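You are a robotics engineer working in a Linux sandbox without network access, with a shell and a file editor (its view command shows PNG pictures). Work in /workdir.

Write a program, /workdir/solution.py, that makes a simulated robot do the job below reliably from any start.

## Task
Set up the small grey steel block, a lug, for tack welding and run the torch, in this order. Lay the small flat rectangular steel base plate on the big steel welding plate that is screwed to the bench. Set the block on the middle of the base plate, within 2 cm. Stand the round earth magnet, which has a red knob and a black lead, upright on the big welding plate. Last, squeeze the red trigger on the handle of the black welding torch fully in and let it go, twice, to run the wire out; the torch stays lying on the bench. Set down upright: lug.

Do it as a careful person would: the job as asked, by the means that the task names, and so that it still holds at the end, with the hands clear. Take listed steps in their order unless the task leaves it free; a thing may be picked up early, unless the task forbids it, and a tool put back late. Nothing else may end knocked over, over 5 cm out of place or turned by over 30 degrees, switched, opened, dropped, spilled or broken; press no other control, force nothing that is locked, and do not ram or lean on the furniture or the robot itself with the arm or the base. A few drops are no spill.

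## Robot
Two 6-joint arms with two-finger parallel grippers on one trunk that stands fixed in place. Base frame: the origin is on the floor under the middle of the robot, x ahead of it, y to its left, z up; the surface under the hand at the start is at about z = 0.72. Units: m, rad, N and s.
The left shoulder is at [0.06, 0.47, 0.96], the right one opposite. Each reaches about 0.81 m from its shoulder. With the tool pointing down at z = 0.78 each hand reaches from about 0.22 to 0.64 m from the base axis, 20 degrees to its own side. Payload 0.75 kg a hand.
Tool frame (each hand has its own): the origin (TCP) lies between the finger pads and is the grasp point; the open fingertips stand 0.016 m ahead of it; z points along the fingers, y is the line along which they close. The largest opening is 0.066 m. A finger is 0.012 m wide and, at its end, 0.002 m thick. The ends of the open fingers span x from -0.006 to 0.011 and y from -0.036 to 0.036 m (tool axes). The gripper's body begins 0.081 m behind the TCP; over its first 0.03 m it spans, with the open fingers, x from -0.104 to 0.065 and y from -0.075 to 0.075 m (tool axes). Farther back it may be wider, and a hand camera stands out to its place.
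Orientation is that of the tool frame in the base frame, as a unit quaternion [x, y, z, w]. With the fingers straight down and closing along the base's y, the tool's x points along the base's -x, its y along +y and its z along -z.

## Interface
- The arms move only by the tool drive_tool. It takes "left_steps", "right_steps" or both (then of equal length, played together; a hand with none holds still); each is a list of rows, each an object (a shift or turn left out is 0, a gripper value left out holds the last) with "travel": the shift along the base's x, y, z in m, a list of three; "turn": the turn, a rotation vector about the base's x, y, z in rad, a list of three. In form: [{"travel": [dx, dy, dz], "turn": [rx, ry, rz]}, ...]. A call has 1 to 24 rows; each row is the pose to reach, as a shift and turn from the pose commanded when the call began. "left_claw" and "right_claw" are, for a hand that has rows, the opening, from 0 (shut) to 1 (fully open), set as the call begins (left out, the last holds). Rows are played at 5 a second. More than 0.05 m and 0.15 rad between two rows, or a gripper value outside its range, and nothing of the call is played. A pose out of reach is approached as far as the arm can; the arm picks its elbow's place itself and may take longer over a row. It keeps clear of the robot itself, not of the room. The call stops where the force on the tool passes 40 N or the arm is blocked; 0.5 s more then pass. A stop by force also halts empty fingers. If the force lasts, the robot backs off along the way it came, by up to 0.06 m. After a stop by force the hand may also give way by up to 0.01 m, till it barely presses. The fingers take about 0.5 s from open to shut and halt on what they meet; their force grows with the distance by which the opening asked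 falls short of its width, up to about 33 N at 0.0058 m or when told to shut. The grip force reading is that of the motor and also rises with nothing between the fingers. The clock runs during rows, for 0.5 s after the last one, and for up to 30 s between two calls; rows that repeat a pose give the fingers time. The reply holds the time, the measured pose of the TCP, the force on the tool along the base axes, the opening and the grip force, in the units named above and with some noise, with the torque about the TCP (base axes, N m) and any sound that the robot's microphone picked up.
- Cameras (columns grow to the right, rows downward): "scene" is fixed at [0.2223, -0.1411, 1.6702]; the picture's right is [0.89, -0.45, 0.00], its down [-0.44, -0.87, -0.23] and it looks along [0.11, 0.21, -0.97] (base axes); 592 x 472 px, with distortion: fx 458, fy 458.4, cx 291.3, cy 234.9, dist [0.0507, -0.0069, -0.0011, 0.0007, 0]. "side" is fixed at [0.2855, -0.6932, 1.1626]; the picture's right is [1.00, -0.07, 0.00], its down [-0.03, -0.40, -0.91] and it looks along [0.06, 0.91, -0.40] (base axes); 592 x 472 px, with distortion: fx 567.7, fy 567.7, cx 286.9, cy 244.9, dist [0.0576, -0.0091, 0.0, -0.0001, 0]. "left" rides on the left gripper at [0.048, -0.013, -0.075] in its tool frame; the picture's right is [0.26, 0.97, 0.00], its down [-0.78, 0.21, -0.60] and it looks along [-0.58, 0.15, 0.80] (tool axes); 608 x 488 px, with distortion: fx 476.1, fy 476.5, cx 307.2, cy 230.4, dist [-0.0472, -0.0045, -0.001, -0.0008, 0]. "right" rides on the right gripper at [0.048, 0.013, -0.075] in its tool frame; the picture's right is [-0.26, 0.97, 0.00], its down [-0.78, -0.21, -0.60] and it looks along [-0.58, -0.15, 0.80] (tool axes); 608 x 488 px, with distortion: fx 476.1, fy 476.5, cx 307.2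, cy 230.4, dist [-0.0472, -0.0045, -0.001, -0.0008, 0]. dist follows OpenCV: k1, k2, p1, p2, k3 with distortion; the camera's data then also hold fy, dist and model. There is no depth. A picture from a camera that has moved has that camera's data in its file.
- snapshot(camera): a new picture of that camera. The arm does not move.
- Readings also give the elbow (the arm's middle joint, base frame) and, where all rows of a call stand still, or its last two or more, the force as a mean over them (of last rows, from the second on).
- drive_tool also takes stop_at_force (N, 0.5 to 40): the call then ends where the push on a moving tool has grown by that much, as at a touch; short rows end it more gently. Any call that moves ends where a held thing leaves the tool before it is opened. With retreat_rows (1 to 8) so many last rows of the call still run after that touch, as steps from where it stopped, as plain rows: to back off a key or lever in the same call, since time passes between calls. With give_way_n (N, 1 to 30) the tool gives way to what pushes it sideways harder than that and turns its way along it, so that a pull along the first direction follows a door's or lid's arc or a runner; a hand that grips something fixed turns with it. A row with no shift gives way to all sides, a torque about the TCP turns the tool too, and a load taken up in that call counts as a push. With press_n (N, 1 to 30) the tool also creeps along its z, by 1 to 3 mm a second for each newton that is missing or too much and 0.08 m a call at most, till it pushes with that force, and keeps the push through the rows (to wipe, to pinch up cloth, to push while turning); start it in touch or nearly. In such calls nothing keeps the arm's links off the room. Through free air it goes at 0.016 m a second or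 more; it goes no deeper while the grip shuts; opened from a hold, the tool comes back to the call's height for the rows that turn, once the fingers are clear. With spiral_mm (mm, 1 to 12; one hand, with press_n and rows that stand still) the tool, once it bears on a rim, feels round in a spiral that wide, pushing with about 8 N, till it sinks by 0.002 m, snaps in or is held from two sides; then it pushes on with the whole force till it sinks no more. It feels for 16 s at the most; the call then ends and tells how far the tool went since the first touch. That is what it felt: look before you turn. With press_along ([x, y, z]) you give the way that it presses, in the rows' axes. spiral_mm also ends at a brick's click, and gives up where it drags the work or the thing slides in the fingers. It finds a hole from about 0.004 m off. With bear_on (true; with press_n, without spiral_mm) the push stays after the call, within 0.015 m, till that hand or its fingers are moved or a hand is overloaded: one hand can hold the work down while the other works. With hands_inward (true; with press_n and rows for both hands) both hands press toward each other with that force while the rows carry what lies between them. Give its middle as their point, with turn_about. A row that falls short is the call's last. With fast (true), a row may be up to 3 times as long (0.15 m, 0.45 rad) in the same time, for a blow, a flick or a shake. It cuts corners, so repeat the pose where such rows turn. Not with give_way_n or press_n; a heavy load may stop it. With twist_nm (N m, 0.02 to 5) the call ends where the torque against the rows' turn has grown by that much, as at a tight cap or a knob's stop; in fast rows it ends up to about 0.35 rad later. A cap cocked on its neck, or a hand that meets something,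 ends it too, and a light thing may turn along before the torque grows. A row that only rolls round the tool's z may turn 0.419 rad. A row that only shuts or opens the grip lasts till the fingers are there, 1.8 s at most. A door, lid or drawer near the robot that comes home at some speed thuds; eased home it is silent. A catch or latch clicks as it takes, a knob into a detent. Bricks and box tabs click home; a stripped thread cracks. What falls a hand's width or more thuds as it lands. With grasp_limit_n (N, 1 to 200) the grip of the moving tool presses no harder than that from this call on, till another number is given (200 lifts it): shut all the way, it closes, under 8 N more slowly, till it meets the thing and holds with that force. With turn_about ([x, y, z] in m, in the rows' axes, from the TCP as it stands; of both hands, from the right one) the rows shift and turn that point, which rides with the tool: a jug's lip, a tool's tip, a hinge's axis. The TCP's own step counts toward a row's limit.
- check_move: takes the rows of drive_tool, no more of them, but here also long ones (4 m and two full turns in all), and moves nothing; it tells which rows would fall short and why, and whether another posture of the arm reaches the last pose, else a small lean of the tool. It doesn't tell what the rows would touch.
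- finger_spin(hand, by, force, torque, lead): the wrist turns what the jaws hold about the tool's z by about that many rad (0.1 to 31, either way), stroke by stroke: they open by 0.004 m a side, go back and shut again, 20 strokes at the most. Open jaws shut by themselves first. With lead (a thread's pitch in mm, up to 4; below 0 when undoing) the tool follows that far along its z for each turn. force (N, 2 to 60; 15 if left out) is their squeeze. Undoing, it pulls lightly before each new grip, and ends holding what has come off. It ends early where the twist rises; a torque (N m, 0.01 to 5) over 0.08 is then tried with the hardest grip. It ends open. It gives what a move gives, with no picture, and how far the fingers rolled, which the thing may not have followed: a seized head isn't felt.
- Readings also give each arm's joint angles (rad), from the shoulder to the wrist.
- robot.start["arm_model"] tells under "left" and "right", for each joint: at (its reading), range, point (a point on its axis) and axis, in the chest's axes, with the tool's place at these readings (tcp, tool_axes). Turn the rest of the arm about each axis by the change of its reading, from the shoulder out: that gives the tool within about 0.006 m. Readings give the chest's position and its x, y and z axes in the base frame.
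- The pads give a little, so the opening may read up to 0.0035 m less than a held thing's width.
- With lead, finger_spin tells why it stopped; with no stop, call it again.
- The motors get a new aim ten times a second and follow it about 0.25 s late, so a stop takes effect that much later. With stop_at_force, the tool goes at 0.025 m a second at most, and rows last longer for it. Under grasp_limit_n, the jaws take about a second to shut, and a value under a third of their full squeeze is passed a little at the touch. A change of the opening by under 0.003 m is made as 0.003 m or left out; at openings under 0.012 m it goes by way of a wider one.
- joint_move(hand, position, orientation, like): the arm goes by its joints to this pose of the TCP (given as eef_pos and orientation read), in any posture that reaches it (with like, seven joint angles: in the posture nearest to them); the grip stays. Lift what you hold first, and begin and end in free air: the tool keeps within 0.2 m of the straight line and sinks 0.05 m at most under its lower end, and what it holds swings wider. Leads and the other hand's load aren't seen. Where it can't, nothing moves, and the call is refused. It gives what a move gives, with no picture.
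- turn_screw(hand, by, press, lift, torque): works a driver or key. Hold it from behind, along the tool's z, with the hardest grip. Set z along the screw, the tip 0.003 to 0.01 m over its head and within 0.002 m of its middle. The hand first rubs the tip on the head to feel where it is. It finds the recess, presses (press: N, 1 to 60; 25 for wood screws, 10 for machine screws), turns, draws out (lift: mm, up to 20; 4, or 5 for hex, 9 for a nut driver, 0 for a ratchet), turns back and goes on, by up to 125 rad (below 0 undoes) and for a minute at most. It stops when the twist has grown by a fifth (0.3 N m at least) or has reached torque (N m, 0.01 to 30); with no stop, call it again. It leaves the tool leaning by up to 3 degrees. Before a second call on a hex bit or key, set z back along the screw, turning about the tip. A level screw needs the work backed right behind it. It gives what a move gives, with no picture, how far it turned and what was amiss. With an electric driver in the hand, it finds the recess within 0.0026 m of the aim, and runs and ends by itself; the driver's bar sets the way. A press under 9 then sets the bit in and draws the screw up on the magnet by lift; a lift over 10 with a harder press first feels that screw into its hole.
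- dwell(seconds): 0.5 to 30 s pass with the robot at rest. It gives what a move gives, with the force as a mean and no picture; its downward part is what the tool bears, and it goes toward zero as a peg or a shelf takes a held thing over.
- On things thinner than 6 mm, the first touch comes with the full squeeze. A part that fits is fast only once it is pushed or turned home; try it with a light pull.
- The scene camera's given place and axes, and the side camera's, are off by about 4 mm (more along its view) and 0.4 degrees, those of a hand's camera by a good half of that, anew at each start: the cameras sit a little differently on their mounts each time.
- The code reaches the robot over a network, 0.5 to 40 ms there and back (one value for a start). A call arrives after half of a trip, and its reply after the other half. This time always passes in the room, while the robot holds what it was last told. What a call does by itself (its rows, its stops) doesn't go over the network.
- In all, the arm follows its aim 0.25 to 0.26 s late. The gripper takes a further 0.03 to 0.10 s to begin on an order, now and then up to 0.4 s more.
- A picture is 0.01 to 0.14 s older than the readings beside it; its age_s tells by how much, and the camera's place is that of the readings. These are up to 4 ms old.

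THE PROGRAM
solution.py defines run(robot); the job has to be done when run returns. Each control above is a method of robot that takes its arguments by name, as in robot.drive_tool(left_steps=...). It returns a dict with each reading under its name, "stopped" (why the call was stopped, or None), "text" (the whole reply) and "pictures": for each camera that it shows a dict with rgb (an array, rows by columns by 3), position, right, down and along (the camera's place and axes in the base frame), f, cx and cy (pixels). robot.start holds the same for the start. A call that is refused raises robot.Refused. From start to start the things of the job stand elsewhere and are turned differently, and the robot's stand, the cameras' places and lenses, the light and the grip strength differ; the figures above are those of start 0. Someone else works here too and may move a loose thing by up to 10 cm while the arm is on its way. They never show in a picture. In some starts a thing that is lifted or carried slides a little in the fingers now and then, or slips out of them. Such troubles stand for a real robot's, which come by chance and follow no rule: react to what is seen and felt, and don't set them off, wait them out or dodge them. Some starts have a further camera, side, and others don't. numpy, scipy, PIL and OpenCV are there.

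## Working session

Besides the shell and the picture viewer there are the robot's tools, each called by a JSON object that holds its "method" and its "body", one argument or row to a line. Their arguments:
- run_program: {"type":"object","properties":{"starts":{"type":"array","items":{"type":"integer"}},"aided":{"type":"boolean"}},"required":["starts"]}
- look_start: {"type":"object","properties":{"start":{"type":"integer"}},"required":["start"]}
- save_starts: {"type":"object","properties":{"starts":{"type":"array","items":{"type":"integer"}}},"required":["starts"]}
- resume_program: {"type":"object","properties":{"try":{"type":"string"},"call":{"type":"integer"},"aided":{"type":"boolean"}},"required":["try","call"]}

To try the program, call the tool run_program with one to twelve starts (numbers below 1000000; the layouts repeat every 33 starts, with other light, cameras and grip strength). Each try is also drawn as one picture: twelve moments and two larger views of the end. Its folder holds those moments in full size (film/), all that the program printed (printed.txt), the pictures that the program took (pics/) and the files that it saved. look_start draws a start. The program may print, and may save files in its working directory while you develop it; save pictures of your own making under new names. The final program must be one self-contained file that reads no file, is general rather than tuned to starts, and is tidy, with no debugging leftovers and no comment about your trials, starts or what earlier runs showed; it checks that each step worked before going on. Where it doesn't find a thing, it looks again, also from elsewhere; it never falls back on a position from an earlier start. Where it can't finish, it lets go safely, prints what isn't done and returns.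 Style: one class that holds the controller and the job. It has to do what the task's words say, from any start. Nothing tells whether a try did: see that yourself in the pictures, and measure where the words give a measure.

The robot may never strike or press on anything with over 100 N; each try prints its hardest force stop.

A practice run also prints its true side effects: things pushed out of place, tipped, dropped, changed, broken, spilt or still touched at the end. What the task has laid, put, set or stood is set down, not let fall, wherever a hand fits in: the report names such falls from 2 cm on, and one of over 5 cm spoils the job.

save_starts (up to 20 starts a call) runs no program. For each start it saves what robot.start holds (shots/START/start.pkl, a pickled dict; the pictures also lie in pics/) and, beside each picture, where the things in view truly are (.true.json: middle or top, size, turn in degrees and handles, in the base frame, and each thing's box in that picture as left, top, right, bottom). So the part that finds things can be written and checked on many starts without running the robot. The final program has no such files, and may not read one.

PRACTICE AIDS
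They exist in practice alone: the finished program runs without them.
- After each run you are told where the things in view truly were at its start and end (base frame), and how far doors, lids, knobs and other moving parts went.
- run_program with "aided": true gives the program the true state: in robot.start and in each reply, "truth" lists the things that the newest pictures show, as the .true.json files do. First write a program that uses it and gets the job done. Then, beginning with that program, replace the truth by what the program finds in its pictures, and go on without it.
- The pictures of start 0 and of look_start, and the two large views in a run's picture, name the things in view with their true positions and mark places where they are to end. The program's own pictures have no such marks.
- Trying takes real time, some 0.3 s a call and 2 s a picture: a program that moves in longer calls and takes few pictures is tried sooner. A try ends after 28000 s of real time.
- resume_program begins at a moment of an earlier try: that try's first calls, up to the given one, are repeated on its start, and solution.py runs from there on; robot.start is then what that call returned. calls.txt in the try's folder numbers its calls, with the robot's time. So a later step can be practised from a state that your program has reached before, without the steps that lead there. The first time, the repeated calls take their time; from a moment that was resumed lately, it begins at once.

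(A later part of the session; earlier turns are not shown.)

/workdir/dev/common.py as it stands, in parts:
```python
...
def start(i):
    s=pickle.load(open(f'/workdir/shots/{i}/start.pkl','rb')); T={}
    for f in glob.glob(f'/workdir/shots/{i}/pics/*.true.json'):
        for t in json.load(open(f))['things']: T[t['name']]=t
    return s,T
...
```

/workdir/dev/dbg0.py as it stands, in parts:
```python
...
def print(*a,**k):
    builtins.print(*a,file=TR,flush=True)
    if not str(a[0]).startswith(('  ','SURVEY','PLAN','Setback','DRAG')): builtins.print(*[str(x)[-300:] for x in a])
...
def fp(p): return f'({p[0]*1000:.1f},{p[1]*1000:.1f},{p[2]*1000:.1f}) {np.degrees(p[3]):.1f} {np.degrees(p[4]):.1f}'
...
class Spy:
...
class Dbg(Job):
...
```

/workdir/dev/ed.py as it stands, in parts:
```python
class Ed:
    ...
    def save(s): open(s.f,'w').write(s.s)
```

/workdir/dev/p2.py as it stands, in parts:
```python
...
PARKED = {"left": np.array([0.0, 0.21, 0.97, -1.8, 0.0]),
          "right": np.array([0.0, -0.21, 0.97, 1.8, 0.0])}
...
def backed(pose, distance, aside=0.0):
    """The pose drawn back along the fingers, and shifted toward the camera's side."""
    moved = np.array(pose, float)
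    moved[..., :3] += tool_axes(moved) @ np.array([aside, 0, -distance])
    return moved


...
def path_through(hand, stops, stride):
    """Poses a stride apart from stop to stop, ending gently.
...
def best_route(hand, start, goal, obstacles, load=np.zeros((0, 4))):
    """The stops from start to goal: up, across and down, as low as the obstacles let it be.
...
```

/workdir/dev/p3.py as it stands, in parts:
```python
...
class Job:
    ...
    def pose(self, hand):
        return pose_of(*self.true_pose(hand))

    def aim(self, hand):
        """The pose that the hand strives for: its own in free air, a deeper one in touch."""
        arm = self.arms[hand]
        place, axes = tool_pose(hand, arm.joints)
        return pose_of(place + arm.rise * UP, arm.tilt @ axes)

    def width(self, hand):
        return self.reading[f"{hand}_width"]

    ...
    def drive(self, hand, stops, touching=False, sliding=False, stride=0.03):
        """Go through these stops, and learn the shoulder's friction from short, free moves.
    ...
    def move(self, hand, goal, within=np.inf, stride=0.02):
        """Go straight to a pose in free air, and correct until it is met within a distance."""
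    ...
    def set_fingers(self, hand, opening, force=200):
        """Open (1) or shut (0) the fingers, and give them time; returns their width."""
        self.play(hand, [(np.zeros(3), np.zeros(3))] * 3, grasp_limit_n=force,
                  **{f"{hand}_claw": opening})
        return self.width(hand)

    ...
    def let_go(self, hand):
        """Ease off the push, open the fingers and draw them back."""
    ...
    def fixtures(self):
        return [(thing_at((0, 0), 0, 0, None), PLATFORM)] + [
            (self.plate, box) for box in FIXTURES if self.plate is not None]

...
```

View /workdir/dev/v280.png

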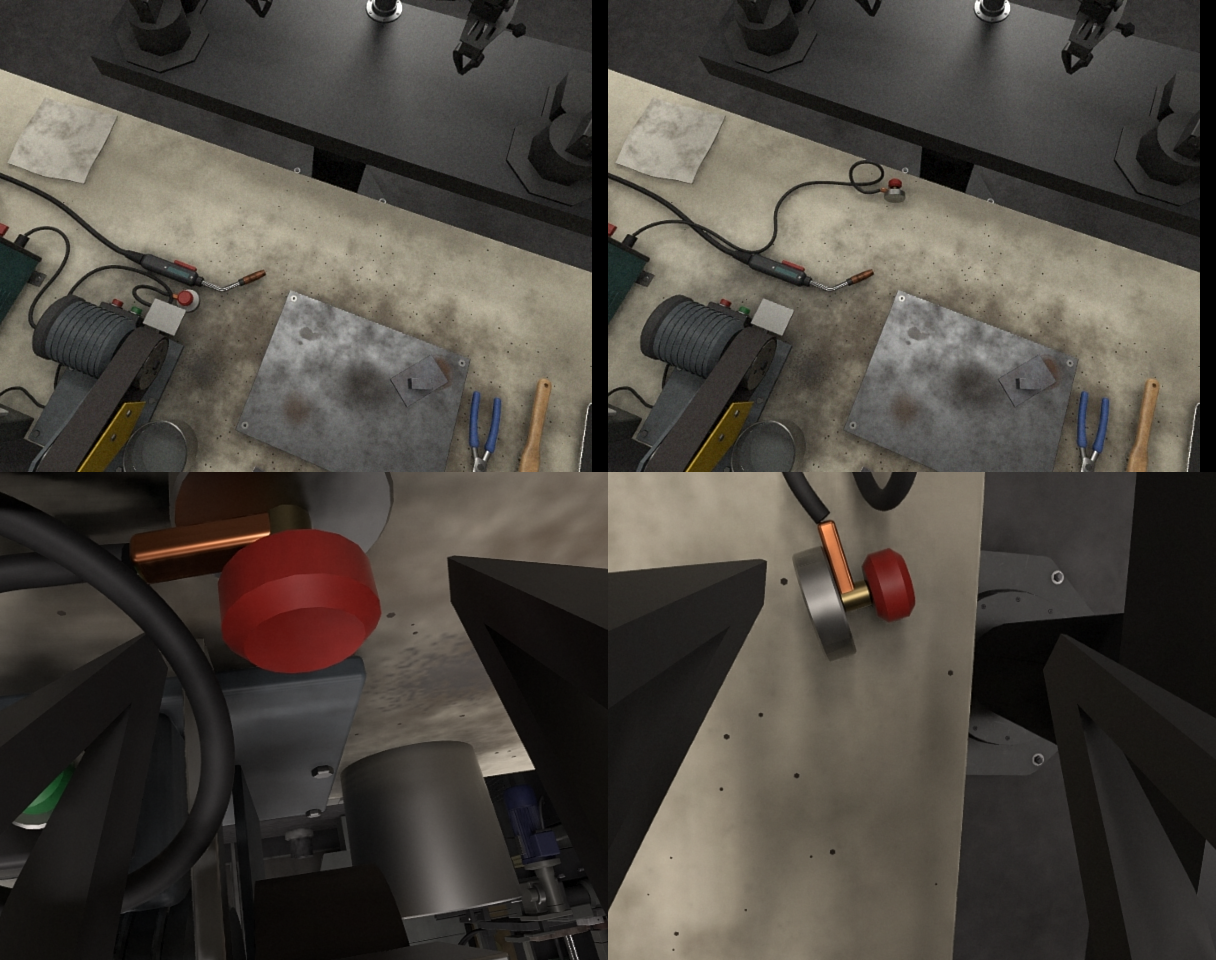

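```bash
cd /workdir/dev; cat exp0.py; echo ------; cat dbg0.py; echo -----; ls; ls /workdir/runs/064_start247; tail -40 /workdir/runs/064_start247/solution.py
```

```text
import numpy as np
Z=[{'travel':[0,0,0]}]*3
def show(robot,tag,r):
    s=robot.snapshot(camera='side'); t=s['truth']; t=[x for x in (t['things'] if isinstance(t,dict) else t) if x['name']=='earth magnet']
    print(tag,r['left_eef_pos'],r['left_contact_force'],r['left_width'],r['stopped'],r.get('heard'),t and [t[0][k] for k in ('centre','yaw','tilt')])
------


import pickle, time, traceback, builtins
TR=open('trace.txt','w')
def print(*a,**k):
    builtins.print(*a,file=TR,flush=True)
    if not str(a[0]).startswith(('  ','SURVEY','PLAN','Setback','DRAG')): builtins.print(*[str(x)[-300:] for x in a])
np.set_printoptions(suppress=True, precision=1, linewidth=200)
LOG=[]; JL=[]
TN={BASE_PLATE:'steel base plate',LUG:'steel lug',MAGNET:'earth magnet',TORCH_HANDLE:'torch trigger'}
def fmt(t): return f'({t.foot[0]*1000:.1f},{t.foot[1]*1000:.1f},{t.foot[2]*1000:.0f}) {np.degrees(t.yaw):.1f}'
def fp(p): return f'({p[0]*1000:.1f},{p[1]*1000:.1f},{p[2]*1000:.1f}) {np.degrees(p[3]):.1f} {np.degrees(p[4]):.1f}'
def pack(view): return SimpleNamespace(**{**vars(view),'rgb':view.rgb.astype(np.uint8),'usable':view.usable.copy()})
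class Spy:
    def __init__(s,robot): s.r=robot; s.start=robot.start if 'left' in (robot.start.get('pictures') or {}) and 'right' in robot.start['pictures'] else dict(robot.start,pictures={c:robot.snapshot(camera=c)['pictures'][c] for c in ('left','right','scene')}); s.Refused=robot.Refused; s.T={}; s.n=0; s.up(robot.start)
    def up(s,r):
        t=r.get('truth')
        if t:
            for x in (t['things'] if isinstance(t,dict) else t): s.T[x['name']]=x
        return r
    def __getattr__(s,k):
        def f(**kw):
            s.n+=1
            return s.up(getattr(s.r,k)(**kw))
        return f
_fit=fit_thing
def fit_thing(view,thing,pivot,spread,reaches,*a,**k):
    r=_fit(view,thing,pivot,spread,reaches,*a,**k); LAST['fit']=r
    return r
LAST={}
class Dbg(Job):
    def truth(self,kind):
        t=self.robot.T[TN[kind]]; c=np.array(t['centre'])
        if kind==TORCH_HANDLE:
            y=np.arctan2(t['axis'][1],t['axis'][0])-np.pi/2
            return thing_at(c+about(2,y)@[0,.016,0],BENCH_Z,y,kind)
        return thing_at(c,t['foot_top_z'][0],np.radians(t['yaw']),kind)
    def drive(self,hand,stops,**k):
        a=self.arms[hand]
        try: super().drive(hand,stops,**k)
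        finally:
            e=self.pose(hand)-stops[-1]
            print(f"  #{self.robot.n} t{self.reading['clock']} {hand[0]} to {fp(stops[-1])} err {e[:3]*1000} {np.degrees(wrap(e[3:]))} F{np.round(self.reading[hand+'_contact_force'])} w{self.width(hand)*1000:.1f}",'touch' if k.get('touching') else round(a.stickiness*1000))
    def set_fingers(self,hand,o,*a,**k):
        w=super().set_fingers(hand,o,*a,**k); print(f"  #{self.robot.n} fingers {o} w {w*1000:.1f} grip {self.reading[hand+'_grip_force']} at {fp(self.pose(hand))}",self.reading.get('heard')); return w
    def look(self,camera):
        v=super().look(camera)
        LOG.append(dict(n=self.robot.n,cam=camera,view=pack(v),T=dict(self.robot.T),things=dict(self.things),plate=self.plate,pose=self.true_pose(camera) if camera in HANDS else None))
        return v
    def sight(self,hand,thing,radius):
        LAST['fit']=None; r=super().sight(hand,thing,radius)
        LOG[-1].update(thing=thing,radius=radius); f=LAST['fit']; a=self.arms[hand]
        print(f"  #{self.robot.n} sight {thing.size} {fmt(thing)} ->",r and f"{fmt(r)} {r.size if r.size!=thing.size else ''}",f and f"share {f[3]:.2f}",f"tilt {np.degrees(Rotation.from_matrix(a.tilt).as_rotvec())} rise {a.rise*1000:.1f} mount {a.mount_share:.2f}")
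        return r
    def identify(self,kind,view,spot=None):
        r=super().identify(kind,view,spot); c=sorted(LAST['found'],key=lambda x:-x[0])
        b=[x for x in c if np.linalg.norm(x[1].foot-c[0][1].foot)>.03]
        print(f"SURVEY #{self.robot.n} {TN[kind]} {'' if spot is None else spot[:2]*1000}",r and fmt(r),f"{c[0][0] if c else 0:.2f}/{b[0][0] if b else 0:.2f}",b and fmt(b[0][1]))
        return r
    def inspect(self,t):
        r=super().inspect(t); b=self.things.get(BASE_PLATE); print('SURVEY inspect',fmt(t),r and (fmt(r),r.size,b and to_local(b,r.foot)[:2]*1000)); return r
    def transfer(self,kind,plan):
        print(f"PLAN {TN[kind]} {plan.hand} cost {plan.cost:.1f} turn {np.degrees(plan.turn):.0f} lean {np.degrees(plan.lean):.0f} goal {fmt(plan.goal)}")
        super().transfer(kind,plan)
    def note_top(self,p):
        super().note_top(p); print('  top',round(max(t@w for t in self.lug_tops for w in (p,p[::-1])),2),self.lug_up)
    def drag(self,*a):
        r=super().drag(*a); print('DRAG',r); return r
    def slide_torch_back(self,*a):
        r=super().slide_torch_back(*a); print('PLAN push torch',r,fmt(self.things[TORCH_HANDLE]),fmt(self.torch_home)); return r
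    def draw_in(self,*a):
        print('PLAN draw in'); super().draw_in(*a)
    def slide_magnet(self,*a):
        print('PLAN slide magnet'); return super().slide_magnet(*a)
_lik=likeliest
def likeliest(found,least):
    LAST['found']=found; return _lik(found,least)
def run(robot):
    t0=time.time(); J=Dbg(Spy(robot))
    try: J.work()
    except Exception: print(traceback.format_exc())
    pickle.dump(LOG,open('log.pkl','wb')); print('real',round(time.time()-t0),'calls',J.robot.n,'clock',J.reading['clock'])
-----
ba.py
ba2.py
ba_m.pkl
ba_out.pkl
common.py
dbg0.py
dbgc.py
dbgf.py
dbgm.py
dbgr.py
dbgt.py
e1.py
e10.py
e11.py
e12.py
e13.py
e2.py
e3.py
e4.py
e5.py
e51.py
e52.py
e53.py
e54.py
e55.py
e56.py
e57.py
e59.py
e6.py
e7.py
e8.py
e9.py
ed.py
ex1.py
ex2.py
ex3.py
ex4.py
ex5.py
ex_base.py
ex_self.py
exp0.py
fing.pkl
fing.py
grip.py
gt.py
jt.py
jt2.py
jt3.py
jt4.py
kin.py
l1.py
l2.py
lint.py
lv.py
map0.npy
mont.py
old
old10
old11
old2
old3
old4
old5
old6
old7
old8
old9
ov.py
ov2.py
p1.py
p1b.py
p2.py
p3.py
sb.sh
sc.py
st2.py
stack.py
summ.py
summ2.py
t1.py
t10.py
t11.py
t12.py
t13.py
t14.py
t15.py
t16.py
t17.py
t18.py
t19.py
t2.py
t20.py
t21.py
t22.py
t23.py
t24.py
t25.py
t26.py
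t27.py
t28.py
t29.py
t3.py
t30.py
t31.py
t32.py
t33.py
t34.out
t34.py
t35.pkl
t35.py
t36.py
t37.py
t38.py
t39.py
t4.py
t40.py
t41.py
t42.py
t43.py
t44.py
t45.py
t46.py
t5.py
t50.py
t51.py
t54.py
t58.py
t59.py
t6.py
t7.py
t8.py
t9.py
tr.py
v280.png
calls.txt
film
film.png
pics
printed.txt
solution.py
trace.txt
        print(f"  #{self.robot.n} sight {thing.size} {fmt(thing)} ->",r and f"{fmt(r)} {r.size if r.size!=thing.size else ''}",f and f"share {f[3]:.2f}",f"tilt {np.degrees(Rotation.from_matrix(a.tilt).as_rotvec())} rise {a.rise*1000:.1f} mount {a.mount_share:.2f}")
        return r
    def identify(self,kind,view,spot=None):
        r=super().identify(kind,view,spot); c=sorted(LAST['found'],key=lambda x:-x[0])
        b=[x for x in c if np.linalg.norm(x[1].foot-c[0][1].foot)>.03]
        print(f"SURVEY #{self.robot.n} {TN[kind]} {'' if spot is None else spot[:2]*1000}",r and fmt(r),f"{c[0][0] if c else 0:.2f}/{b[0][0] if b else 0:.2f}",b and fmt(b[0][1]))
        return r
    def inspect(self,t):
        r=super().inspect(t); b=self.things.get(BASE_PLATE); print('SURVEY inspect',fmt(t),r and (fmt(r),r.size,b and to_local(b,r.foot)[:2]*1000)); return r
    def transfer(self,kind,plan):
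        print(f"PLAN {TN[kind]} {plan.hand} cost {plan.cost:.1f} turn {np.degrees(plan.turn):.0f} lean {np.degrees(plan.lean):.0f} goal {fmt(plan.goal)}")
        super().transfer(kind,plan)
    def note_top(self,p):
        super().note_top(p); print('  top',round(max(t@w for t in self.lug_tops for w in (p,p[::-1])),2),self.lug_up)
    def drag(self,*a):
        r=super().drag(*a); print('DRAG',r); return r
    def slide_torch_back(self,*a):
        r=super().slide_torch_back(*a); print('PLAN push torch',r,fmt(self.things[TORCH_HANDLE]),fmt(self.torch_home)); return r
    def draw_in(self,*a):
        print('PLAN draw in'); super().draw_in(*a)
    def slide_magnet(self,*a):
        print('PLAN slide magnet'); return super().slide_magnet(*a)
_lik=likeliest
def likeliest(found,least):
    LAST['found']=found; return _lik(found,least)
def run(robot):
    t0=time.time(); J=Dbg(Spy(robot))
    try: J.work()
    except Exception: print(traceback.format_exc())
    pickle.dump(LOG,open('log.pkl','wb')); print('real',round(time.time()-t0),'calls',J.robot.n,'clock',J.reading['clock'])
def run(robot):
    S=Spy(robot); J=Dbg(S); a=J.arms['left']; a.carrying=[J.pose('left')]; a.side=np.array([0,-1.,1,0,0,0]); a.lead=a.side.copy()
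    def shot(tag):
        S.snapshot(camera='side'); t=S.T['earth magnet']; builtins.print(tag,fp(J.pose('left')),J.reading['left_contact_force'],J.width('left'),t['centre'],t['yaw'],t['tilt'])
    sf=J.set_fingers
    def f(*x,**k):
        shot('before'); w=sf(*x,**k); shot('after %s'%(x,)); return w
    J.set_fingers=f
    J.touch_down('left',raised(J.pose('left'),-.003))
    J.hold_flat('left'); J.let_go('left'); shot('end')
```

```bash
cd /workdir/dev; cat > x1.py <<'E'
def run(robot):
    S=Spy(robot); J=Dbg(S); H='right'; a=J.arms[H]
    def shot(tag):
        S.snapshot(camera='scene'); S.snapshot(camera=H)
        if 'side' in robot.start['pictures'] or True:
            try: S.snapshot(camera='side')
            except Exception: pass
        t=S.T['earth magnet']; builtins.print(tag,fp(J.pose(H)),J.reading[H+'_contact_force'],J.width(H),t['centre'],t['yaw'],t['tilt'])
    shot('held')
    J.let_go(H); shot('let go')
    stops=best_route(H,J.aim(H),PARKED[H],J.fixtures())
    builtins.print([fp(s) for s in stops])
    path=path_through(H,[J.aim(H),*stops],0.05)
    for p in path[:5]:
        J.drive(H,[p]); shot('park')
E
cat p1.py p1b.py p2.py p3.py dbg0.py x1.py > ../solution.py
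```

```text
(no output)
```

{"method": "resume_program", "body": {
  "try": "065_start280",
  "call": 209,
  "aided": true
}}

```text
start 280: the program ran to its end; ended at 718 s after 34 calls; force stops 0; side effects: earth magnet tipped; earth lead is still touched; picture: runs/066_start280/film.png
truly, at the start (base frame, m): steel base plate middle [0.286, 0.053, 0.724], turned -85.0 degrees; welding plate top [0.65, 0.24, 0.732], turned -90.0 degrees; steel lug middle [0.427, 0.246, 0.735], turned 153.0 degrees; steel base plate top top [0.286, 0.053, 0.728], turned -85.0 degrees; earth magnet middle [0.624, -0.145, 0.743], turned -90.0 degrees; torch trigger middle [0.544, -0.206, 0.735], slid to -0.0 (shut 0.0, open 0.005); welding torch middle [0.535, -0.186, 0.735], turned -90.0 degrees; pliers middle [0.652, 0.477, 0.728], turned 5.0 degrees; bench grinder start button middle [0.672, -0.249, 0.765], slid to -0.0 (shut 0.0, open 0.005)
truly, at the end (base frame, m): steel base plate middle [0.59, 0.341, 0.736], turned -40.0 degrees; welding plate top [0.65, 0.24, 0.732], turned -90.0 degrees; steel lug middle [0.598, 0.34, 0.755], turned 109.0 degrees; steel base plate top top [0.59, 0.341, 0.74], turned -40.0 degrees; earth magnet middle [0.293, -0.02, 0.75], turned -56.0 degrees; torch trigger middle [0.544, -0.206, 0.735], slid to -0.0 (shut 0.0, open 0.005); earth lead middle [0.398, -0.219, 0.798]; welding torch middle [0.535, -0.186, 0.735], turned -90.0 degrees
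truly, parts that move: torch trigger slides from 0 (shut) to 5 (open) mm: -0 at the start, -0 to -0 on the way, -0 at the end; bench grinder start button slides from 0 (shut) to 5 (open) mm: -0 at the start, -0 to -0 on the way, -0 at the end; drive wheel turns from 0 (shut) to 360 (open) degrees: 0 at the start, 0 to 0 on the way, 0 at the end; bench grinder stop button slides from 0 (shut) to 5 (open) mm: -0 at the start, -0 to -0 on the way, -0 at the end; welder power switch turns from 0 (shut) to 90 (open) degrees: 90 at the start, 90 to 90 on the way, 90 at the end; current dial turns from -60 (shut) to 60 (open) degrees: 0 at the start, 0 to 0 on the way, 0 at the end
held (431.5,44.2,769.8) 50.0 30.6 [3.3, 1.6, -8.4] 0.038 [0.437, 0.034, 0.747] -55.0 1
let go (432.3,49.8,842.1) 49.3 31.9 [4.5, 4.9, -8.2] 0.0659 [0.44, 0.033, 0.75] -49.0 15
['(432.3,49.8,842.1) 49.3 31.9', '(0.0,-210.0,970.0) 103.1 0.0', '(0.0,-210.0,970.0) 103.1 0.0']
park (431.9,49.5,843.1) 49.5 31.7 [9.0, 10.8, -6.1] 0.0659 [0.44, 0.033, 0.75] -49.0 15
park (376.3,45.3,849.3) 54.3 28.5 [-0.3, -1.8, -1.6] 0.0659 [0.422, 0.021, 0.756] -73.0 62
park (318.0,42.4,865.1) 58.7 26.2 [1.3, -2.5, -2.4] 0.0659 [0.403, 0.017, 0.749] -86.0 91
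park (266.6,31.9,880.5) 64.1 23.8 [8.5, 14.6, -7.5] 0.0659 [0.348, -0.004, 0.749] -77.0 90
park (213.4,11.7,888.4) 68.8 20.4 [7.8, 14.6, -7.1] 0.0659 [0.293, -0.02, 0.75] -57.0 88
```

```bash
cd /workdir/runs/066_start280; cp /workdir/runs/046_start247/solution.py /workdir/solution.py; ls pics | grep png | tr '\n' ' '; python - <<'E'
from PIL import Image
import glob
s=sorted(glob.glob('pics/*_side.png')); r=sorted(glob.glob('pics/*_right.png'))
print(s,r)
s=s[-7:]; r=r[-7:]
o=Image.new('RGB',(1500,800))
for i,k in enumerate((0,1,3)):
    o.paste(Image.open(s[k]).convert('RGB').resize((500,400)),(500*i,0))
    o.paste(Image.open(r[k]).convert('RGB').resize((500,400)),(500*i,400))
o.save('/workdir/dev/v280.png')
E
```

```text
255_left.png 256_right.png 257_scene.png 258_scene.png 259_right.png 260_side.png 264_scene.png 265_right.png 266_side.png 268_scene.png 269_right.png 270_side.png 273_scene.png 274_right.png 275_side.png 278_scene.png 279_right.png 280_side.png 282_scene.png 283_right.png 284_side.png 286_scene.png 287_right.png 288_side.png ['pics/260_side.png', 'pics/266_side.png', 'pics/270_side.png', 'pics/275_side.png', 'pics/280_side.png', 'pics/284_side.png', 'pics/288_side.png'] ['pics/256_right.png', 'pics/259_right.png', 'pics/265_right.png', 'pics/269_right.png', 'pics/274_right.png', 'pics/279_right.png', 'pics/283_right.png', 'pics/287_right.png']
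```

View /workdir/dev/v280.png

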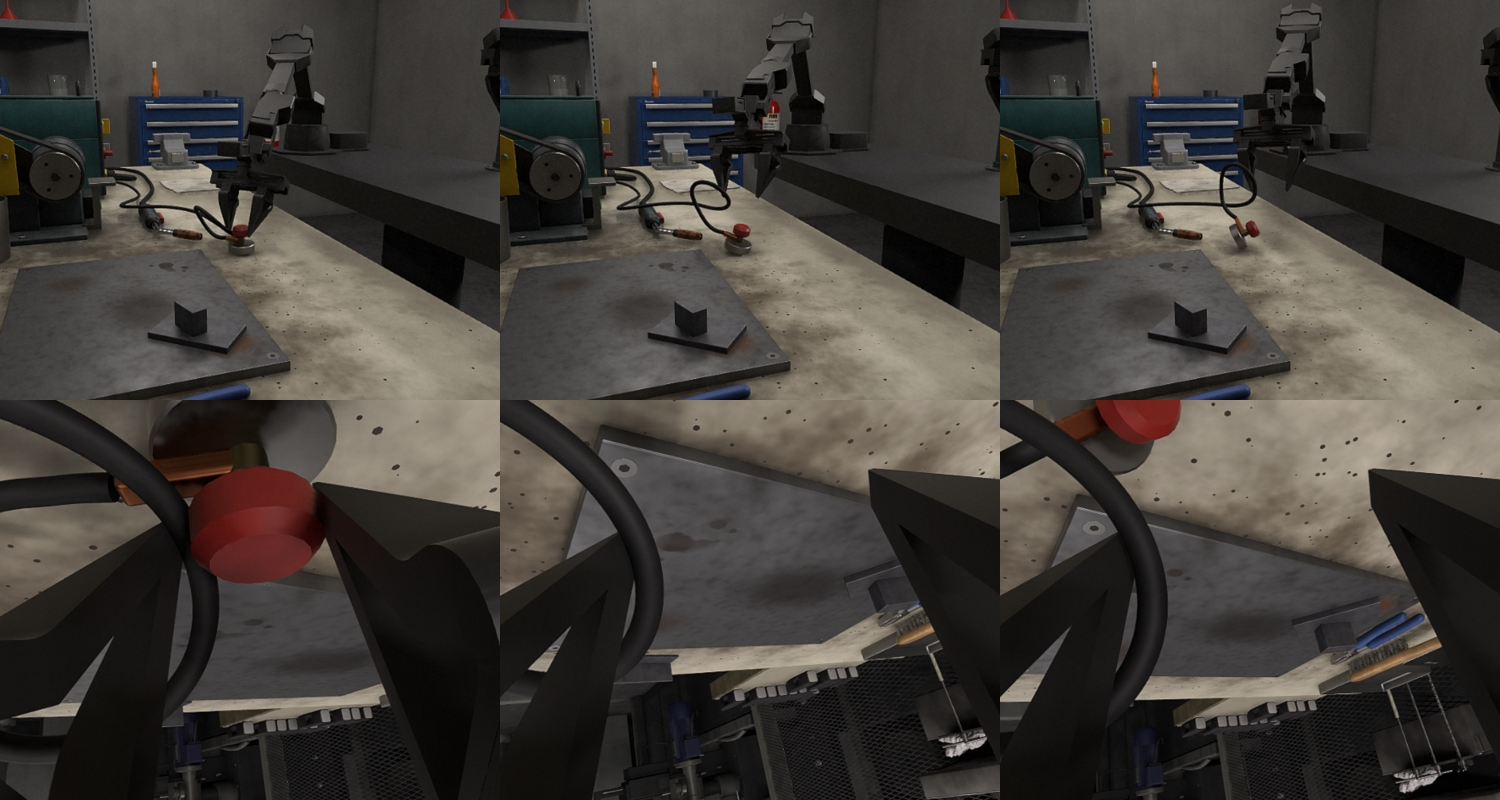

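```bash
cd /workdir/dev; cat > x1.py <<'E'
def run(robot):
    S=Spy(robot); J=Dbg(S); H='right'; a=J.arms[H]
    def shot(tag):
        S.snapshot(camera=H); S.snapshot(camera='side')
        t=S.T['earth magnet']; builtins.print(tag,fp(J.pose(H)),J.reading[H+'_contact_force'],J.width(H),t['centre'],t['yaw'],t['tilt'])
    J.set_fingers(H,1.0); shot('open')
    here=J.pose(H)
    for d in (0.04,0.08,0.12):
        J.move(H,backed(here,d),stride=0.012); shot('back')
    stops=best_route(H,J.aim(H),PARKED[H],J.fixtures())
    path=path_through(H,[J.aim(H),*stops],0.05)
    for p in path[1:3]:
        J.drive(H,[p]); shot('park')
E
cat p1.py p1b.py p2.py p3.py dbg0.py x1.py > ../solution.py
cat > xv.py <<'E'
import sys,glob
from PIL import Image
d=sys.argv[1]; H=sys.argv[2]; ks=[int(k) for k in sys.argv[3:]]
s=sorted(glob.glob(d+'/pics/*_side.png')); r=sorted(glob.glob(d+f'/pics/*_{H}.png'))
r=r[-len(s):]
w=1600//len(ks); h=w*4//5
o=Image.new('RGB',(w*len(ks),2*h))
for i,k in enumerate(ks):
    o.paste(Image.open(s[k]).convert('RGB').resize((w,h)),(w*i,0))
    o.paste(Image.open(r[k]).convert('RGB').resize((w,h)),(w*i,h))
o.save('/workdir/dev/v.png')
E
```

```text
(no output)
```

{"method": "resume_program", "body": {
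  "try": "065_start280",
  "call": 209,
  "aided": true
}}

```text
start 280: the program ran to its end; ended at 709 s after 23 calls; force stops 0; side effects: earth magnet tipped; picture: runs/067_start280/film.png
truly, at the start (base frame, m): steel base plate middle [0.286, 0.053, 0.724], turned -85.0 degrees; welding plate top [0.65, 0.24, 0.732], turned -90.0 degrees; steel lug middle [0.427, 0.246, 0.735], turned 153.0 degrees; steel base plate top top [0.286, 0.053, 0.728], turned -85.0 degrees; earth magnet middle [0.624, -0.145, 0.743], turned -90.0 degrees; torch trigger middle [0.544, -0.206, 0.735], slid to -0.0 (shut 0.0, open 0.005); welding torch middle [0.535, -0.186, 0.735], turned -90.0 degrees; pliers middle [0.652, 0.477, 0.728], turned 5.0 degrees; bench grinder start button middle [0.672, -0.249, 0.765], slid to -0.0 (shut 0.0, open 0.005)
truly, at the end (base frame, m): steel base plate middle [0.59, 0.341, 0.736], turned -40.0 degrees; welding plate top [0.65, 0.24, 0.732], turned -90.0 degrees; steel lug middle [0.598, 0.34, 0.755], turned 109.0 degrees; steel base plate top top [0.59, 0.341, 0.74], turned -40.0 degrees; earth magnet middle [0.385, -0.099, 0.746], turned -59.0 degrees; torch trigger middle [0.544, -0.206, 0.735], slid to -0.0 (shut 0.0, open 0.005); welding torch middle [0.535, -0.186, 0.735], turned -90.0 degrees; earth lead middle [0.511, -0.296, 0.752]
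truly, parts that move: torch trigger slides from 0 (shut) to 5 (open) mm: -0 at the start, -0 to -0 on the way, -0 at the end; bench grinder start button slides from 0 (shut) to 5 (open) mm: -0 at the start, -0 to -0 on the way, -0 at the end; drive wheel turns from 0 (shut) to 360 (open) degrees: 0 at the start, 0 to 0 on the way, 0 at the end; bench grinder stop button slides from 0 (shut) to 5 (open) mm: -0 at the start, -0 to -0 on the way, -0 at the end
open (431.2,45.1,770.7) 49.7 30.8 [3.6, 3.5, -6.6] 0.0659 [0.435, 0.036, 0.743] -57.0 0
back (417.6,34.5,816.9) 49.5 32.0 [3.0, 1.7, 1.1] 0.0659 [0.437, 0.027, 0.744] -64.0 1
back (405.5,12.7,836.6) 49.6 30.4 [4.1, 4.8, -1.4] 0.0659 [0.431, 0.001, 0.751] -65.0 18
back (392.2,-2.3,873.6) 49.3 30.6 [9.2, 11.7, -7.6] 0.0659 [0.424, -0.03, 0.757] -57.0 51
park (337.7,-2.6,884.4) 54.9 27.9 [9.5, 13.3, -7.6] 0.0659 [0.402, -0.033, 0.751] -75.0 84
park (280.1,-2.5,898.4) 60.4 25.1 [7.3, 14.4, -4.4] 0.0659 [0.385, -0.099, 0.746] -58.0 90
```

```bash
cd /workdir; cp runs/046_start247/solution.py solution.py; python dev/xv.py $(ls -d runs/*_start280 | tail -1) right 1 2 3 5
```

```text
(no output)
```

View /workdir/dev/v.png

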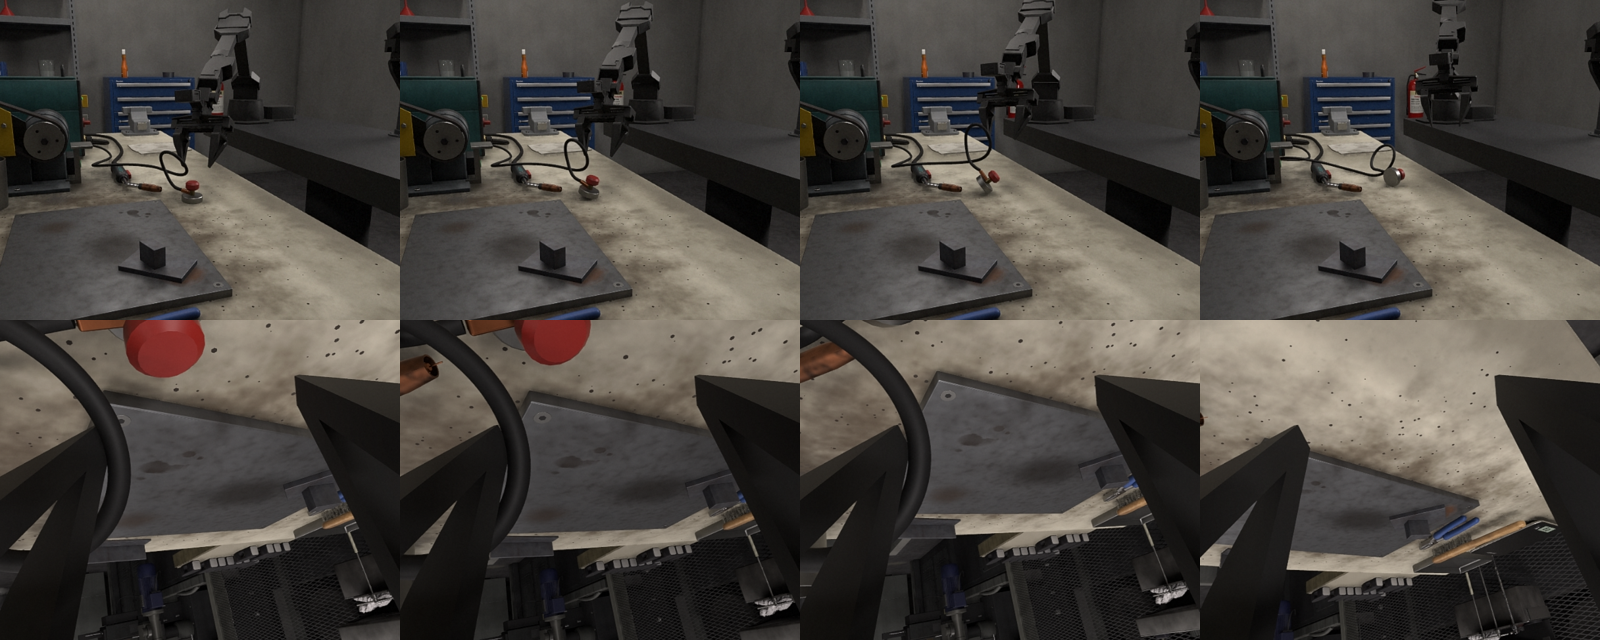

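```bash
cd /workdir/dev; cat p1.py
```

```text
"""Set up a lug for tack welding and run the torch, with a two-armed robot.

The scene camera gives the rough places of things; the hand cameras guide every grasp.
A hand's pose is written (x, y, z, yaw, lean): yaw turns the hand about the vertical, and
lean tips the fingers forward about the line along which they close.
"""
import contextlib
import itertools
from types import SimpleNamespace

import cv2
import numpy as np
from scipy.spatial.transform import Rotation

BENCH_Z = 0.72
UP = np.array([0.0, 0.0, 1.0])

# Sizes of the things (length, width, height).
WELDING_PLATE = (0.40, 0.30, 0.012)
BASE_PLATE = (0.10, 0.06, 0.008)
LUG = (0.04, 0.02, 0.03)
LUG_FALLEN = ((0.04, 0.03, 0.02), (0.03, 0.02, 0.04))   # on its side, and on its end
LUGS = (LUG, *LUG_FALLEN)
MAGNET = (0.05, 0.05, 0.046)
TORCH_HANDLE = (0.055, 0.042, 0.03)   # the part of the handle that bears the trigger
PLATE_Z = BENCH_Z + WELDING_PLATE[2]

# The gripper, in the tool frame.
OPENING = 0.066
FINGER_OUTLINE = np.array([[0.0165, 0.0481, -0.020], [0.0091, 0.0331, 0.016],
                           [-0.0013, 0.0330, 0.016], [-0.0133, 0.0361, -0.020]])
FINGER_ROOT = np.array([[0.027, 0.063, -0.05], [0.027, 0.037, -0.05], [-0.024, 0.037, -0.05]])


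# ---------------------------------------------------------------- geometry

def about(axis, angle):
    """Rotation matrices about the x (0), y (1) or z (2) axis; angle may be an array."""
    angle = np.asarray(angle, float)
    i, j = (axis + 1) % 3, (axis + 2) % 3
    out = np.zeros(angle.shape + (3, 3))
    out[..., axis, axis] = 1
    out[..., i, i] = out[..., j, j] = np.cos(angle)
    out[..., j, i] = np.sin(angle)
    out[..., i, j] = -np.sin(angle)
    return out


def rotation(vector):
    return Rotation.from_rotvec(vector).as_matrix()


def wrap(angle, period=2 * np.pi):
    return (angle + period / 2) % period - period / 2


def thing_at(xy, z, yaw, size):
    """A thing whose foot has its middle at (xy, z) and whose length points along yaw."""
    return SimpleNamespace(foot=np.array([xy[0], xy[1], z], float), yaw=float(yaw), size=size)


def to_base(thing, points):
    return np.asarray(points, float) @ about(2, thing.yaw).T + thing.foot


def to_local(thing, points):
    return (np.asarray(points, float) - thing.foot) @ about(2, thing.yaw)


def corners(xs, ys, zs):
    return np.array([[x, y, z] for x in xs for y in ys for z in zs], float)


def nearest_first(points, near):
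    return points[np.linalg.norm(points - near, axis=1).argsort()]


def top_face(size):
    return corners((-size[0] / 2, size[0] / 2), (-size[1] / 2, size[1] / 2), (size[2],))


def circles(*rings):
    """Points on level circles, each given as (radius, height)."""
    angle = np.linspace(0, 2 * np.pi, 36, endpoint=False)
    return np.vstack([np.c_[r * np.cos(angle), r * np.sin(angle), np.full(36, z)]
                      for r, z in rings])


def lies_over(support, foot, inset=0.0):
    return np.all(np.abs(to_local(support, foot)[:2]) < np.array(support.size[:2]) / 2 - inset)


def on_steel(thing):
    return thing.foot[2] > BENCH_Z + 0.006


def fits_level(plate, thing):
    """Whether a thing's height fits its place; the base plate may also lie aslant on the rim."""
    if not on_steel(thing):
        return not lies_over(plate, thing.foot)
    spread = np.linspace(-0.47, 0.47, 5) if thing.size == BASE_PLATE else (0,)
    underside = to_base(thing, corners(spread, spread, (0,)) * thing.size)
    return any(lies_over(plate, point) for point in underside)


def mimics_corner(plate, thing):
    """Whether what seems to be the base plate may be no more than the welding plate's corner."""
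    return (thing.size == BASE_PLATE and on_steel(thing)
            and np.all(np.abs(to_local(plate, thing.foot)[:2]) > (0.13, 0.08)))


def shows_by_lines(thing):
    """A lug that stands on steel has that steel's tint, and shows only by its edges."""
    return on_steel(thing) and thing.size in LUGS


def coloured_parts(thing):
    """The convex, evenly coloured parts by which a thing is seen: (colour, points)."""
    size = thing.size
    if size == MAGNET:
        return [("red", circles((0.016, 0.032), (0.016, 0.042), (0.012, 0.046)))]
    if size == TORCH_HANDLE:
        return [("red", corners((-0.026, 0.026), (-0.0207, -0.0143), (0.012, 0.020))),
                ("teal", corners((-0.022, 0.028), (0.0, 0.010), (0.030,)))]
    top = top_face(size)
    if shows_by_lines(thing):
        return [("lines", top), ("lines", np.vstack([top, top * [1, 1, 0]]))]
    return [("any" if on_steel(thing) else "steel", top)]


# ---------------------------------------------------------------- pictures

def make_view(picture):
    """A picture with its camera; `usable` marks the pixels that nothing known hides."""
    axes = np.array([picture["right"], picture["down"], picture["along"]], float).T
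    rgb = np.asarray(picture["rgb"], np.float32)
    usable = np.zeros(rgb.shape[:2], np.uint8)
    usable[3:-3, 3:-3] = 1
    matrix = np.array([[picture["f"], 0, picture["cx"]],
                       [0, picture.get("fy", picture["f"]), picture["cy"]], [0, 0, 1]], float)
    return SimpleNamespace(rgb=rgb, usable=usable, matrix=matrix,
                           dist=np.array(picture.get("dist", [0] * 5), float),
                           pos=np.array(picture["position"], float),
                           rot=Rotation.from_matrix(axes).as_matrix())


def project(view, points):
    """Pixels of points; those behind the camera land far outside the picture."""
    local = (np.asarray(points, float) - view.pos) @ view.rot
    depth = np.maximum(local[..., 2], 0.002)
    x, y = local[..., 0] / depth, local[..., 1] / depth
    k1, k2, p1, p2, k3 = view.dist
    r2 = x * x + y * y
    near = np.minimum(r2, 1.5)
    gain = 1 + near * (k1 + near * (k2 + near * k3))
    inside = r2 < 1.5
    xd = x * gain + inside * (2 * p1 * x * y + p2 * (r2 + 2 * x * x))
    yd = y * gain + inside * (p1 * (r2 + 2 * y * y) + 2 * p2 * x * y)
    pixels = np.stack([xd, yd], -1) * np.diag(view.matrix)[:2] + view.matrix[:2, 2]
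    return np.where(local[..., 2:] > 0.002, pixels, pixels + 1e4 * (np.abs(pixels) < 1e3))


def rays(view, pixels):
    """The directions in which these pixels look."""
    flat = cv2.undistortPoints(np.asarray(pixels, float).reshape(-1, 1, 2), view.matrix, view.dist)
    return np.c_[flat.reshape(-1, 2), np.ones(len(flat))] @ view.rot.T


def on_level(view, pixels, z):
    """The points at height z that these pixels show."""
    ways = rays(view, pixels)
    return view.pos + ways * ((z - view.pos[2]) / np.minimum(ways[:, 2:], -1e-3))


def sample(image, pixels):
    pixels = np.asarray(pixels, np.float32)
    return cv2.remap(image, pixels[..., 0], pixels[..., 1], cv2.INTER_LINEAR,
                     borderMode=cv2.BORDER_CONSTANT)


def hide(view, points, margin):
    """Mark the convex hull of these points as hidden, and `margin` pixels round it."""
    ahead = (points - view.pos) @ view.rot[:, 2] > 0.004
    if ahead.sum() >= 3:
        pixels = np.clip(project(view, points[ahead]), -8000, 8000)
        hull = cv2.convexHull(pixels.round().astype(np.int32))
        cv2.fillConvexPoly(view.usable, hull, 0)
        cv2.polylines(view.usable, [hull], True, 0, 2 * margin + 1)


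def tint(view, colour):
    """How strongly each pixel has this colour, whatever the brightness of the light.

    Steel is more violet than the bench, and the small parts more so than the welding plate.
    """
    r, g, b = np.log(cv2.GaussianBlur(view.rgb, (0, 0), 1.0) + 6).transpose(2, 0, 1)
    if colour == "steel":
        return b + 0.5 * r - 1.5 * g
    if colour == "red":
        return r - g - np.maximum(g - b, 0) * 1.3
    return np.minimum(g, b) - r


def edge_image(view, colour):
    """An image that is higher on a part of this colour than round it, with unbiased edges."""
    r, g, b = cv2.GaussianBlur(view.rgb, (0, 0), 1.0).transpose(2, 0, 1)
    if colour == "steel":
        ratio = (b + 6) / ((r + g) / 2 + 6)
        bench = np.percentile(ratio[(g > np.median(g)) & (r < 1.25 * g)], 30)
        return b - bench * (r + g) / 2
    if colour == "red":
        return r - 1.6 * g + 0.5 * b
    if colour == "teal":
        return (g + b) / 2 - r
    if colour == "lines":
        return 100 * np.log((r + g + b) / 3 + 20)
    return -(r + g + b) / 3


def outline(view, points, closed=True):
    """Points along the outline of a convex part (or an open line), and their outward normals."""
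    pixels = project(view, points)
    if closed:
        order = cv2.convexHull(pixels.astype(np.float32), returnPoints=False).ravel()
        pairs = zip(order, np.roll(order, -1))
    else:
        pairs = zip(range(len(points) - 1), range(1, len(points)))
    along, normals = [], []
    for i, j in pairs:
        side = pixels[j] - pixels[i]
        length = np.linalg.norm(side) + 1e-9
        normal = np.array([side[1], -side[0]]) / length
        normal *= np.sign(normal @ (pixels[i] - pixels.mean(0)))
        count = int(np.clip(length / 3, 1, 60))
        end = min(0.5, 4 / length)
        along += [points[i] + (points[j] - points[i]) * t for t in np.linspace(end, 1 - end, count)]
        normals += [normal] * count
    return np.array(along), np.array(normals)


def moved_view(view, pivot, change):
    """The view with its camera shifted by change[:3] and turned about pivot by change[3:]."""
    turn = rotation(change[3:])
    return SimpleNamespace(**{**vars(view), "rot": turn @ view.rot,
                              "pos": pivot + change[:3] + turn @ (view.pos - pivot)})


def find_edges(view, image, pixels, normals, reach, either_way):
    """For each outline pixel: the distance along its normal to the best edge, and its strength."""
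    steps = np.arange(-reach - 1, reach + 1.01, 0.5)
    line = pixels[:, None] + steps[:, None] * normals[:, None]
    tangent = normals[:, None, ::-1] * [1, -1]
    profile = sum(sample(image, line + k * tangent) for k in (-2, 0, 2)) / 3
    free = sample(view.usable, line) > 0
    fall = (profile[:, :-4] - profile[:, 4:]) * (free[:, :-4] & free[:, 4:])
    fall, steps = np.abs(fall) if either_way else fall, steps[2:-2]
    best = (fall * (1 - 0.3 * (steps / reach) ** 2))[:, 1:-1].argmax(1) + 1
    before, peak, after = (fall[np.arange(len(best)), best + k] for k in (-1, 0, 1))
    fine = np.clip(0.5 * (before - after) / np.minimum(before - 2 * peak + after, -1e-6), -1, 1)
    return steps[best] + 0.5 * fine, peak, free[:, len(steps) // 2 + 2]


def fit_camera(view, parts, pivot, spread, reaches, closed=True):
    """Move the camera until the outlines of parts (colour, points) lie on edges of the picture.

    `spread` is the expected size of each of the six changes, `reaches` the search distances
    in pixels. Returns the change, and the share of the unhidden outline that lies on an edge.
    """
    images = {colour: edge_image(view, colour) for colour, _ in parts}
    change, share = np.zeros(6), 0.0
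    for reach in reaches:
        now = moved_view(view, pivot, change)
        found = []
        for colour, shape in parts:
            points, normals = outline(now, shape, closed)
            pixels = project(now, points)
            offset, strength, seen = find_edges(view, images[colour], pixels, normals, reach,
                                                colour in ("any", "lines"))
            if seen.sum() >= 4:
                weight = np.clip(strength / max(np.percentile(strength[seen], 60), 1.0), 0, 1) ** 2
                clear = np.minimum(strength / 10, 1) if colour == "lines" else np.ones(len(seen))
                goal = pixels + offset[:, None] * normals
                found.append(np.c_[points, normals, goal, weight, clear][seen])
        if not found:
            return change, 0.0
        points, normals, goal, rest = np.split(np.vstack(found), [3, 5, 7], axis=1)
        weight, clear = rest.T

        def misses(guess):
            return ((project(moved_view(view, pivot, guess), points) - goal) * normals).sum(1)

        for width in np.array([0.6, 0.4, 0.25, 0.25]) * reach:
            miss = misses(change)
            slope = np.stack([misses(change + step) - miss for step in np.eye(6) * 1e-5], 1) / 1e-5
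            trust = weight / (1 + (miss / width) ** 2) ** 2 * min(1, 30 / len(miss)) / width
            normal = slope.T * trust @ slope + np.diag(1 / spread ** 2)
            change = change - np.linalg.solve(normal, slope.T * trust @ miss + change / spread ** 2)
        share = np.mean((np.abs(misses(change)) < 1.5) & (weight > 0.08)) * clear.mean()
    return change, share


def sharpness(view):
    """How sharp a line runs through each pixel, up to 1; soft shadows do not count."""
    light = np.log(cv2.GaussianBlur(view.rgb.mean(2), (0, 0), 1.0) + 20)
    slope = np.hypot(*np.gradient(light - cv2.GaussianBlur(light, (0, 0), 3.0)))
    return np.minimum(slope / 0.012, 1)


def find_rectangles(view, like, radius, step, turns):
    """Places round a steel box, at its level, where its top may be, as (score, thing).

    The score, up to 1, tells how well the steel's tint falls across all four sides,
    or, for a lug on steel, how well sharp lines run along them.
    """
    size, centre = like.size, to_base(like, [0, 0, like.size[2]])
    if shows_by_lines(like):
        image, band, taps = sharpness(view) / 0.35, 3, ((-3, -0.5), (0, 1), (3, -0.5))
    else:
        image = tint(view, "steel") / (0.035 if on_steel(like) else 0.1)
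        band = max(3, round(min(0.28 * size[1], 0.014) / step)) | 1
        taps = ((-(band + 1) / 2, 1), ((band + 1) / 2, -1))
    half = int((radius + 0.7 * size[0]) / step)
    axis = np.arange(-half, half + 1) * step
    grid = np.stack([*np.meshgrid(axis, axis), np.zeros((len(axis),) * 2)], -1)
    pixels = project(view, grid + centre)
    free = sample(np.float32(view.usable & (view.rgb.mean(2) > 16)), pixels)
    flat = np.dstack([sample(image, pixels) * free, free])
    long, short = size[0] / 2 / step, size[1] / 2 / step
    found = []
    for yaw in turns:
        warp = cv2.getRotationMatrix2D((half, half), np.degrees(yaw), 1)
        turned = cv2.warpAffine(flat, warp, flat.shape[:2])
        sides = []
        for dim, (away, length) in enumerate([(short, long), (long, short)]):
            box = (int(1.7 * length) | 1, band)
            strip = cv2.blur(turned, box[::-1] if dim else box, borderType=cv2.BORDER_CONSTANT)
            mean = np.where(strip[..., 1] > 0.3, strip[..., 0] / (strip[..., 1] + 1e-6), np.nan)
            sides += [sum(weight * np.roll(mean, sign * round(away + offset), dim)
                          for offset, weight in taps) for sign in (-1, 1)]
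        sides = np.clip(sides, -1, 0.9 + 0.1 * np.tanh(sides))
        seen = np.isfinite(sides).sum(0)
        score = (np.nan_to_num(sides).sum(0) / (0.5 * seen + 2)
                 + np.nan_to_num(sides, nan=1).min(0) * seen / 4) / 2
        score[(seen < 3) | (np.hypot(grid[..., 0], grid[..., 1]) > radius)] = 0
        peaks = (score == cv2.dilate(score, np.ones((9, 9)))) & (score > 0.25)
        for row, column in np.argwhere(peaks):
            xy = centre + about(2, yaw) @ grid[row, column]
            found.append((float(score[row, column]), thing_at(xy, like.foot[2], yaw, size)))
    return found


def red_outlines(view):
    """The pixels round each red patch."""
    mask = ((tint(view, "red") > 0.5) & (view.usable > 0)).astype(np.uint8)
    contours = cv2.findContours(mask, cv2.RETR_EXTERNAL, cv2.CHAIN_APPROX_NONE)[0]
    return [contour[:, 0] for contour in contours if len(contour) >= 8]


def red_patches(view, z):
    """The red patches, taken as lying at height z, as things of their apparent size."""
    patches = []
    for pixels in red_outlines(view):
        centre, (a, b), angle = cv2.minAreaRect(np.float32(on_level(view, pixels, z)[:, :2] * 1000))
        patches.append(thing_at(np.array(centre) / 1000, z, np.radians(angle + 90 * (a < b)),
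                                (max(a, b) / 1000, min(a, b) / 1000, 0)))
    return patches


def fit_thing(view, thing, pivot, spread, reaches):
    """Refine a thing's place. What tilt and height it seems to have is the camera's error.

    Returns the thing, that error (a turn about pivot and a rise), and the outline's share.
    """
    parts = [(colour, to_base(thing, points)) for colour, points in coloured_parts(thing)]
    change, share = fit_camera(view, parts, pivot, np.array(spread), reaches)
    turn = rotation(change[3:])
    swing = np.arctan2(turn[1, 0] - turn[0, 1], turn[0, 0] + turn[1, 1])
    xy = pivot + about(2, -swing) @ (thing.foot - pivot - change[:3] * [1, 1, 0])
    fitted = thing_at(xy, thing.foot[2], thing.yaw - swing, thing.size)
    return fitted, about(2, -swing) @ turn, change[2], share
```

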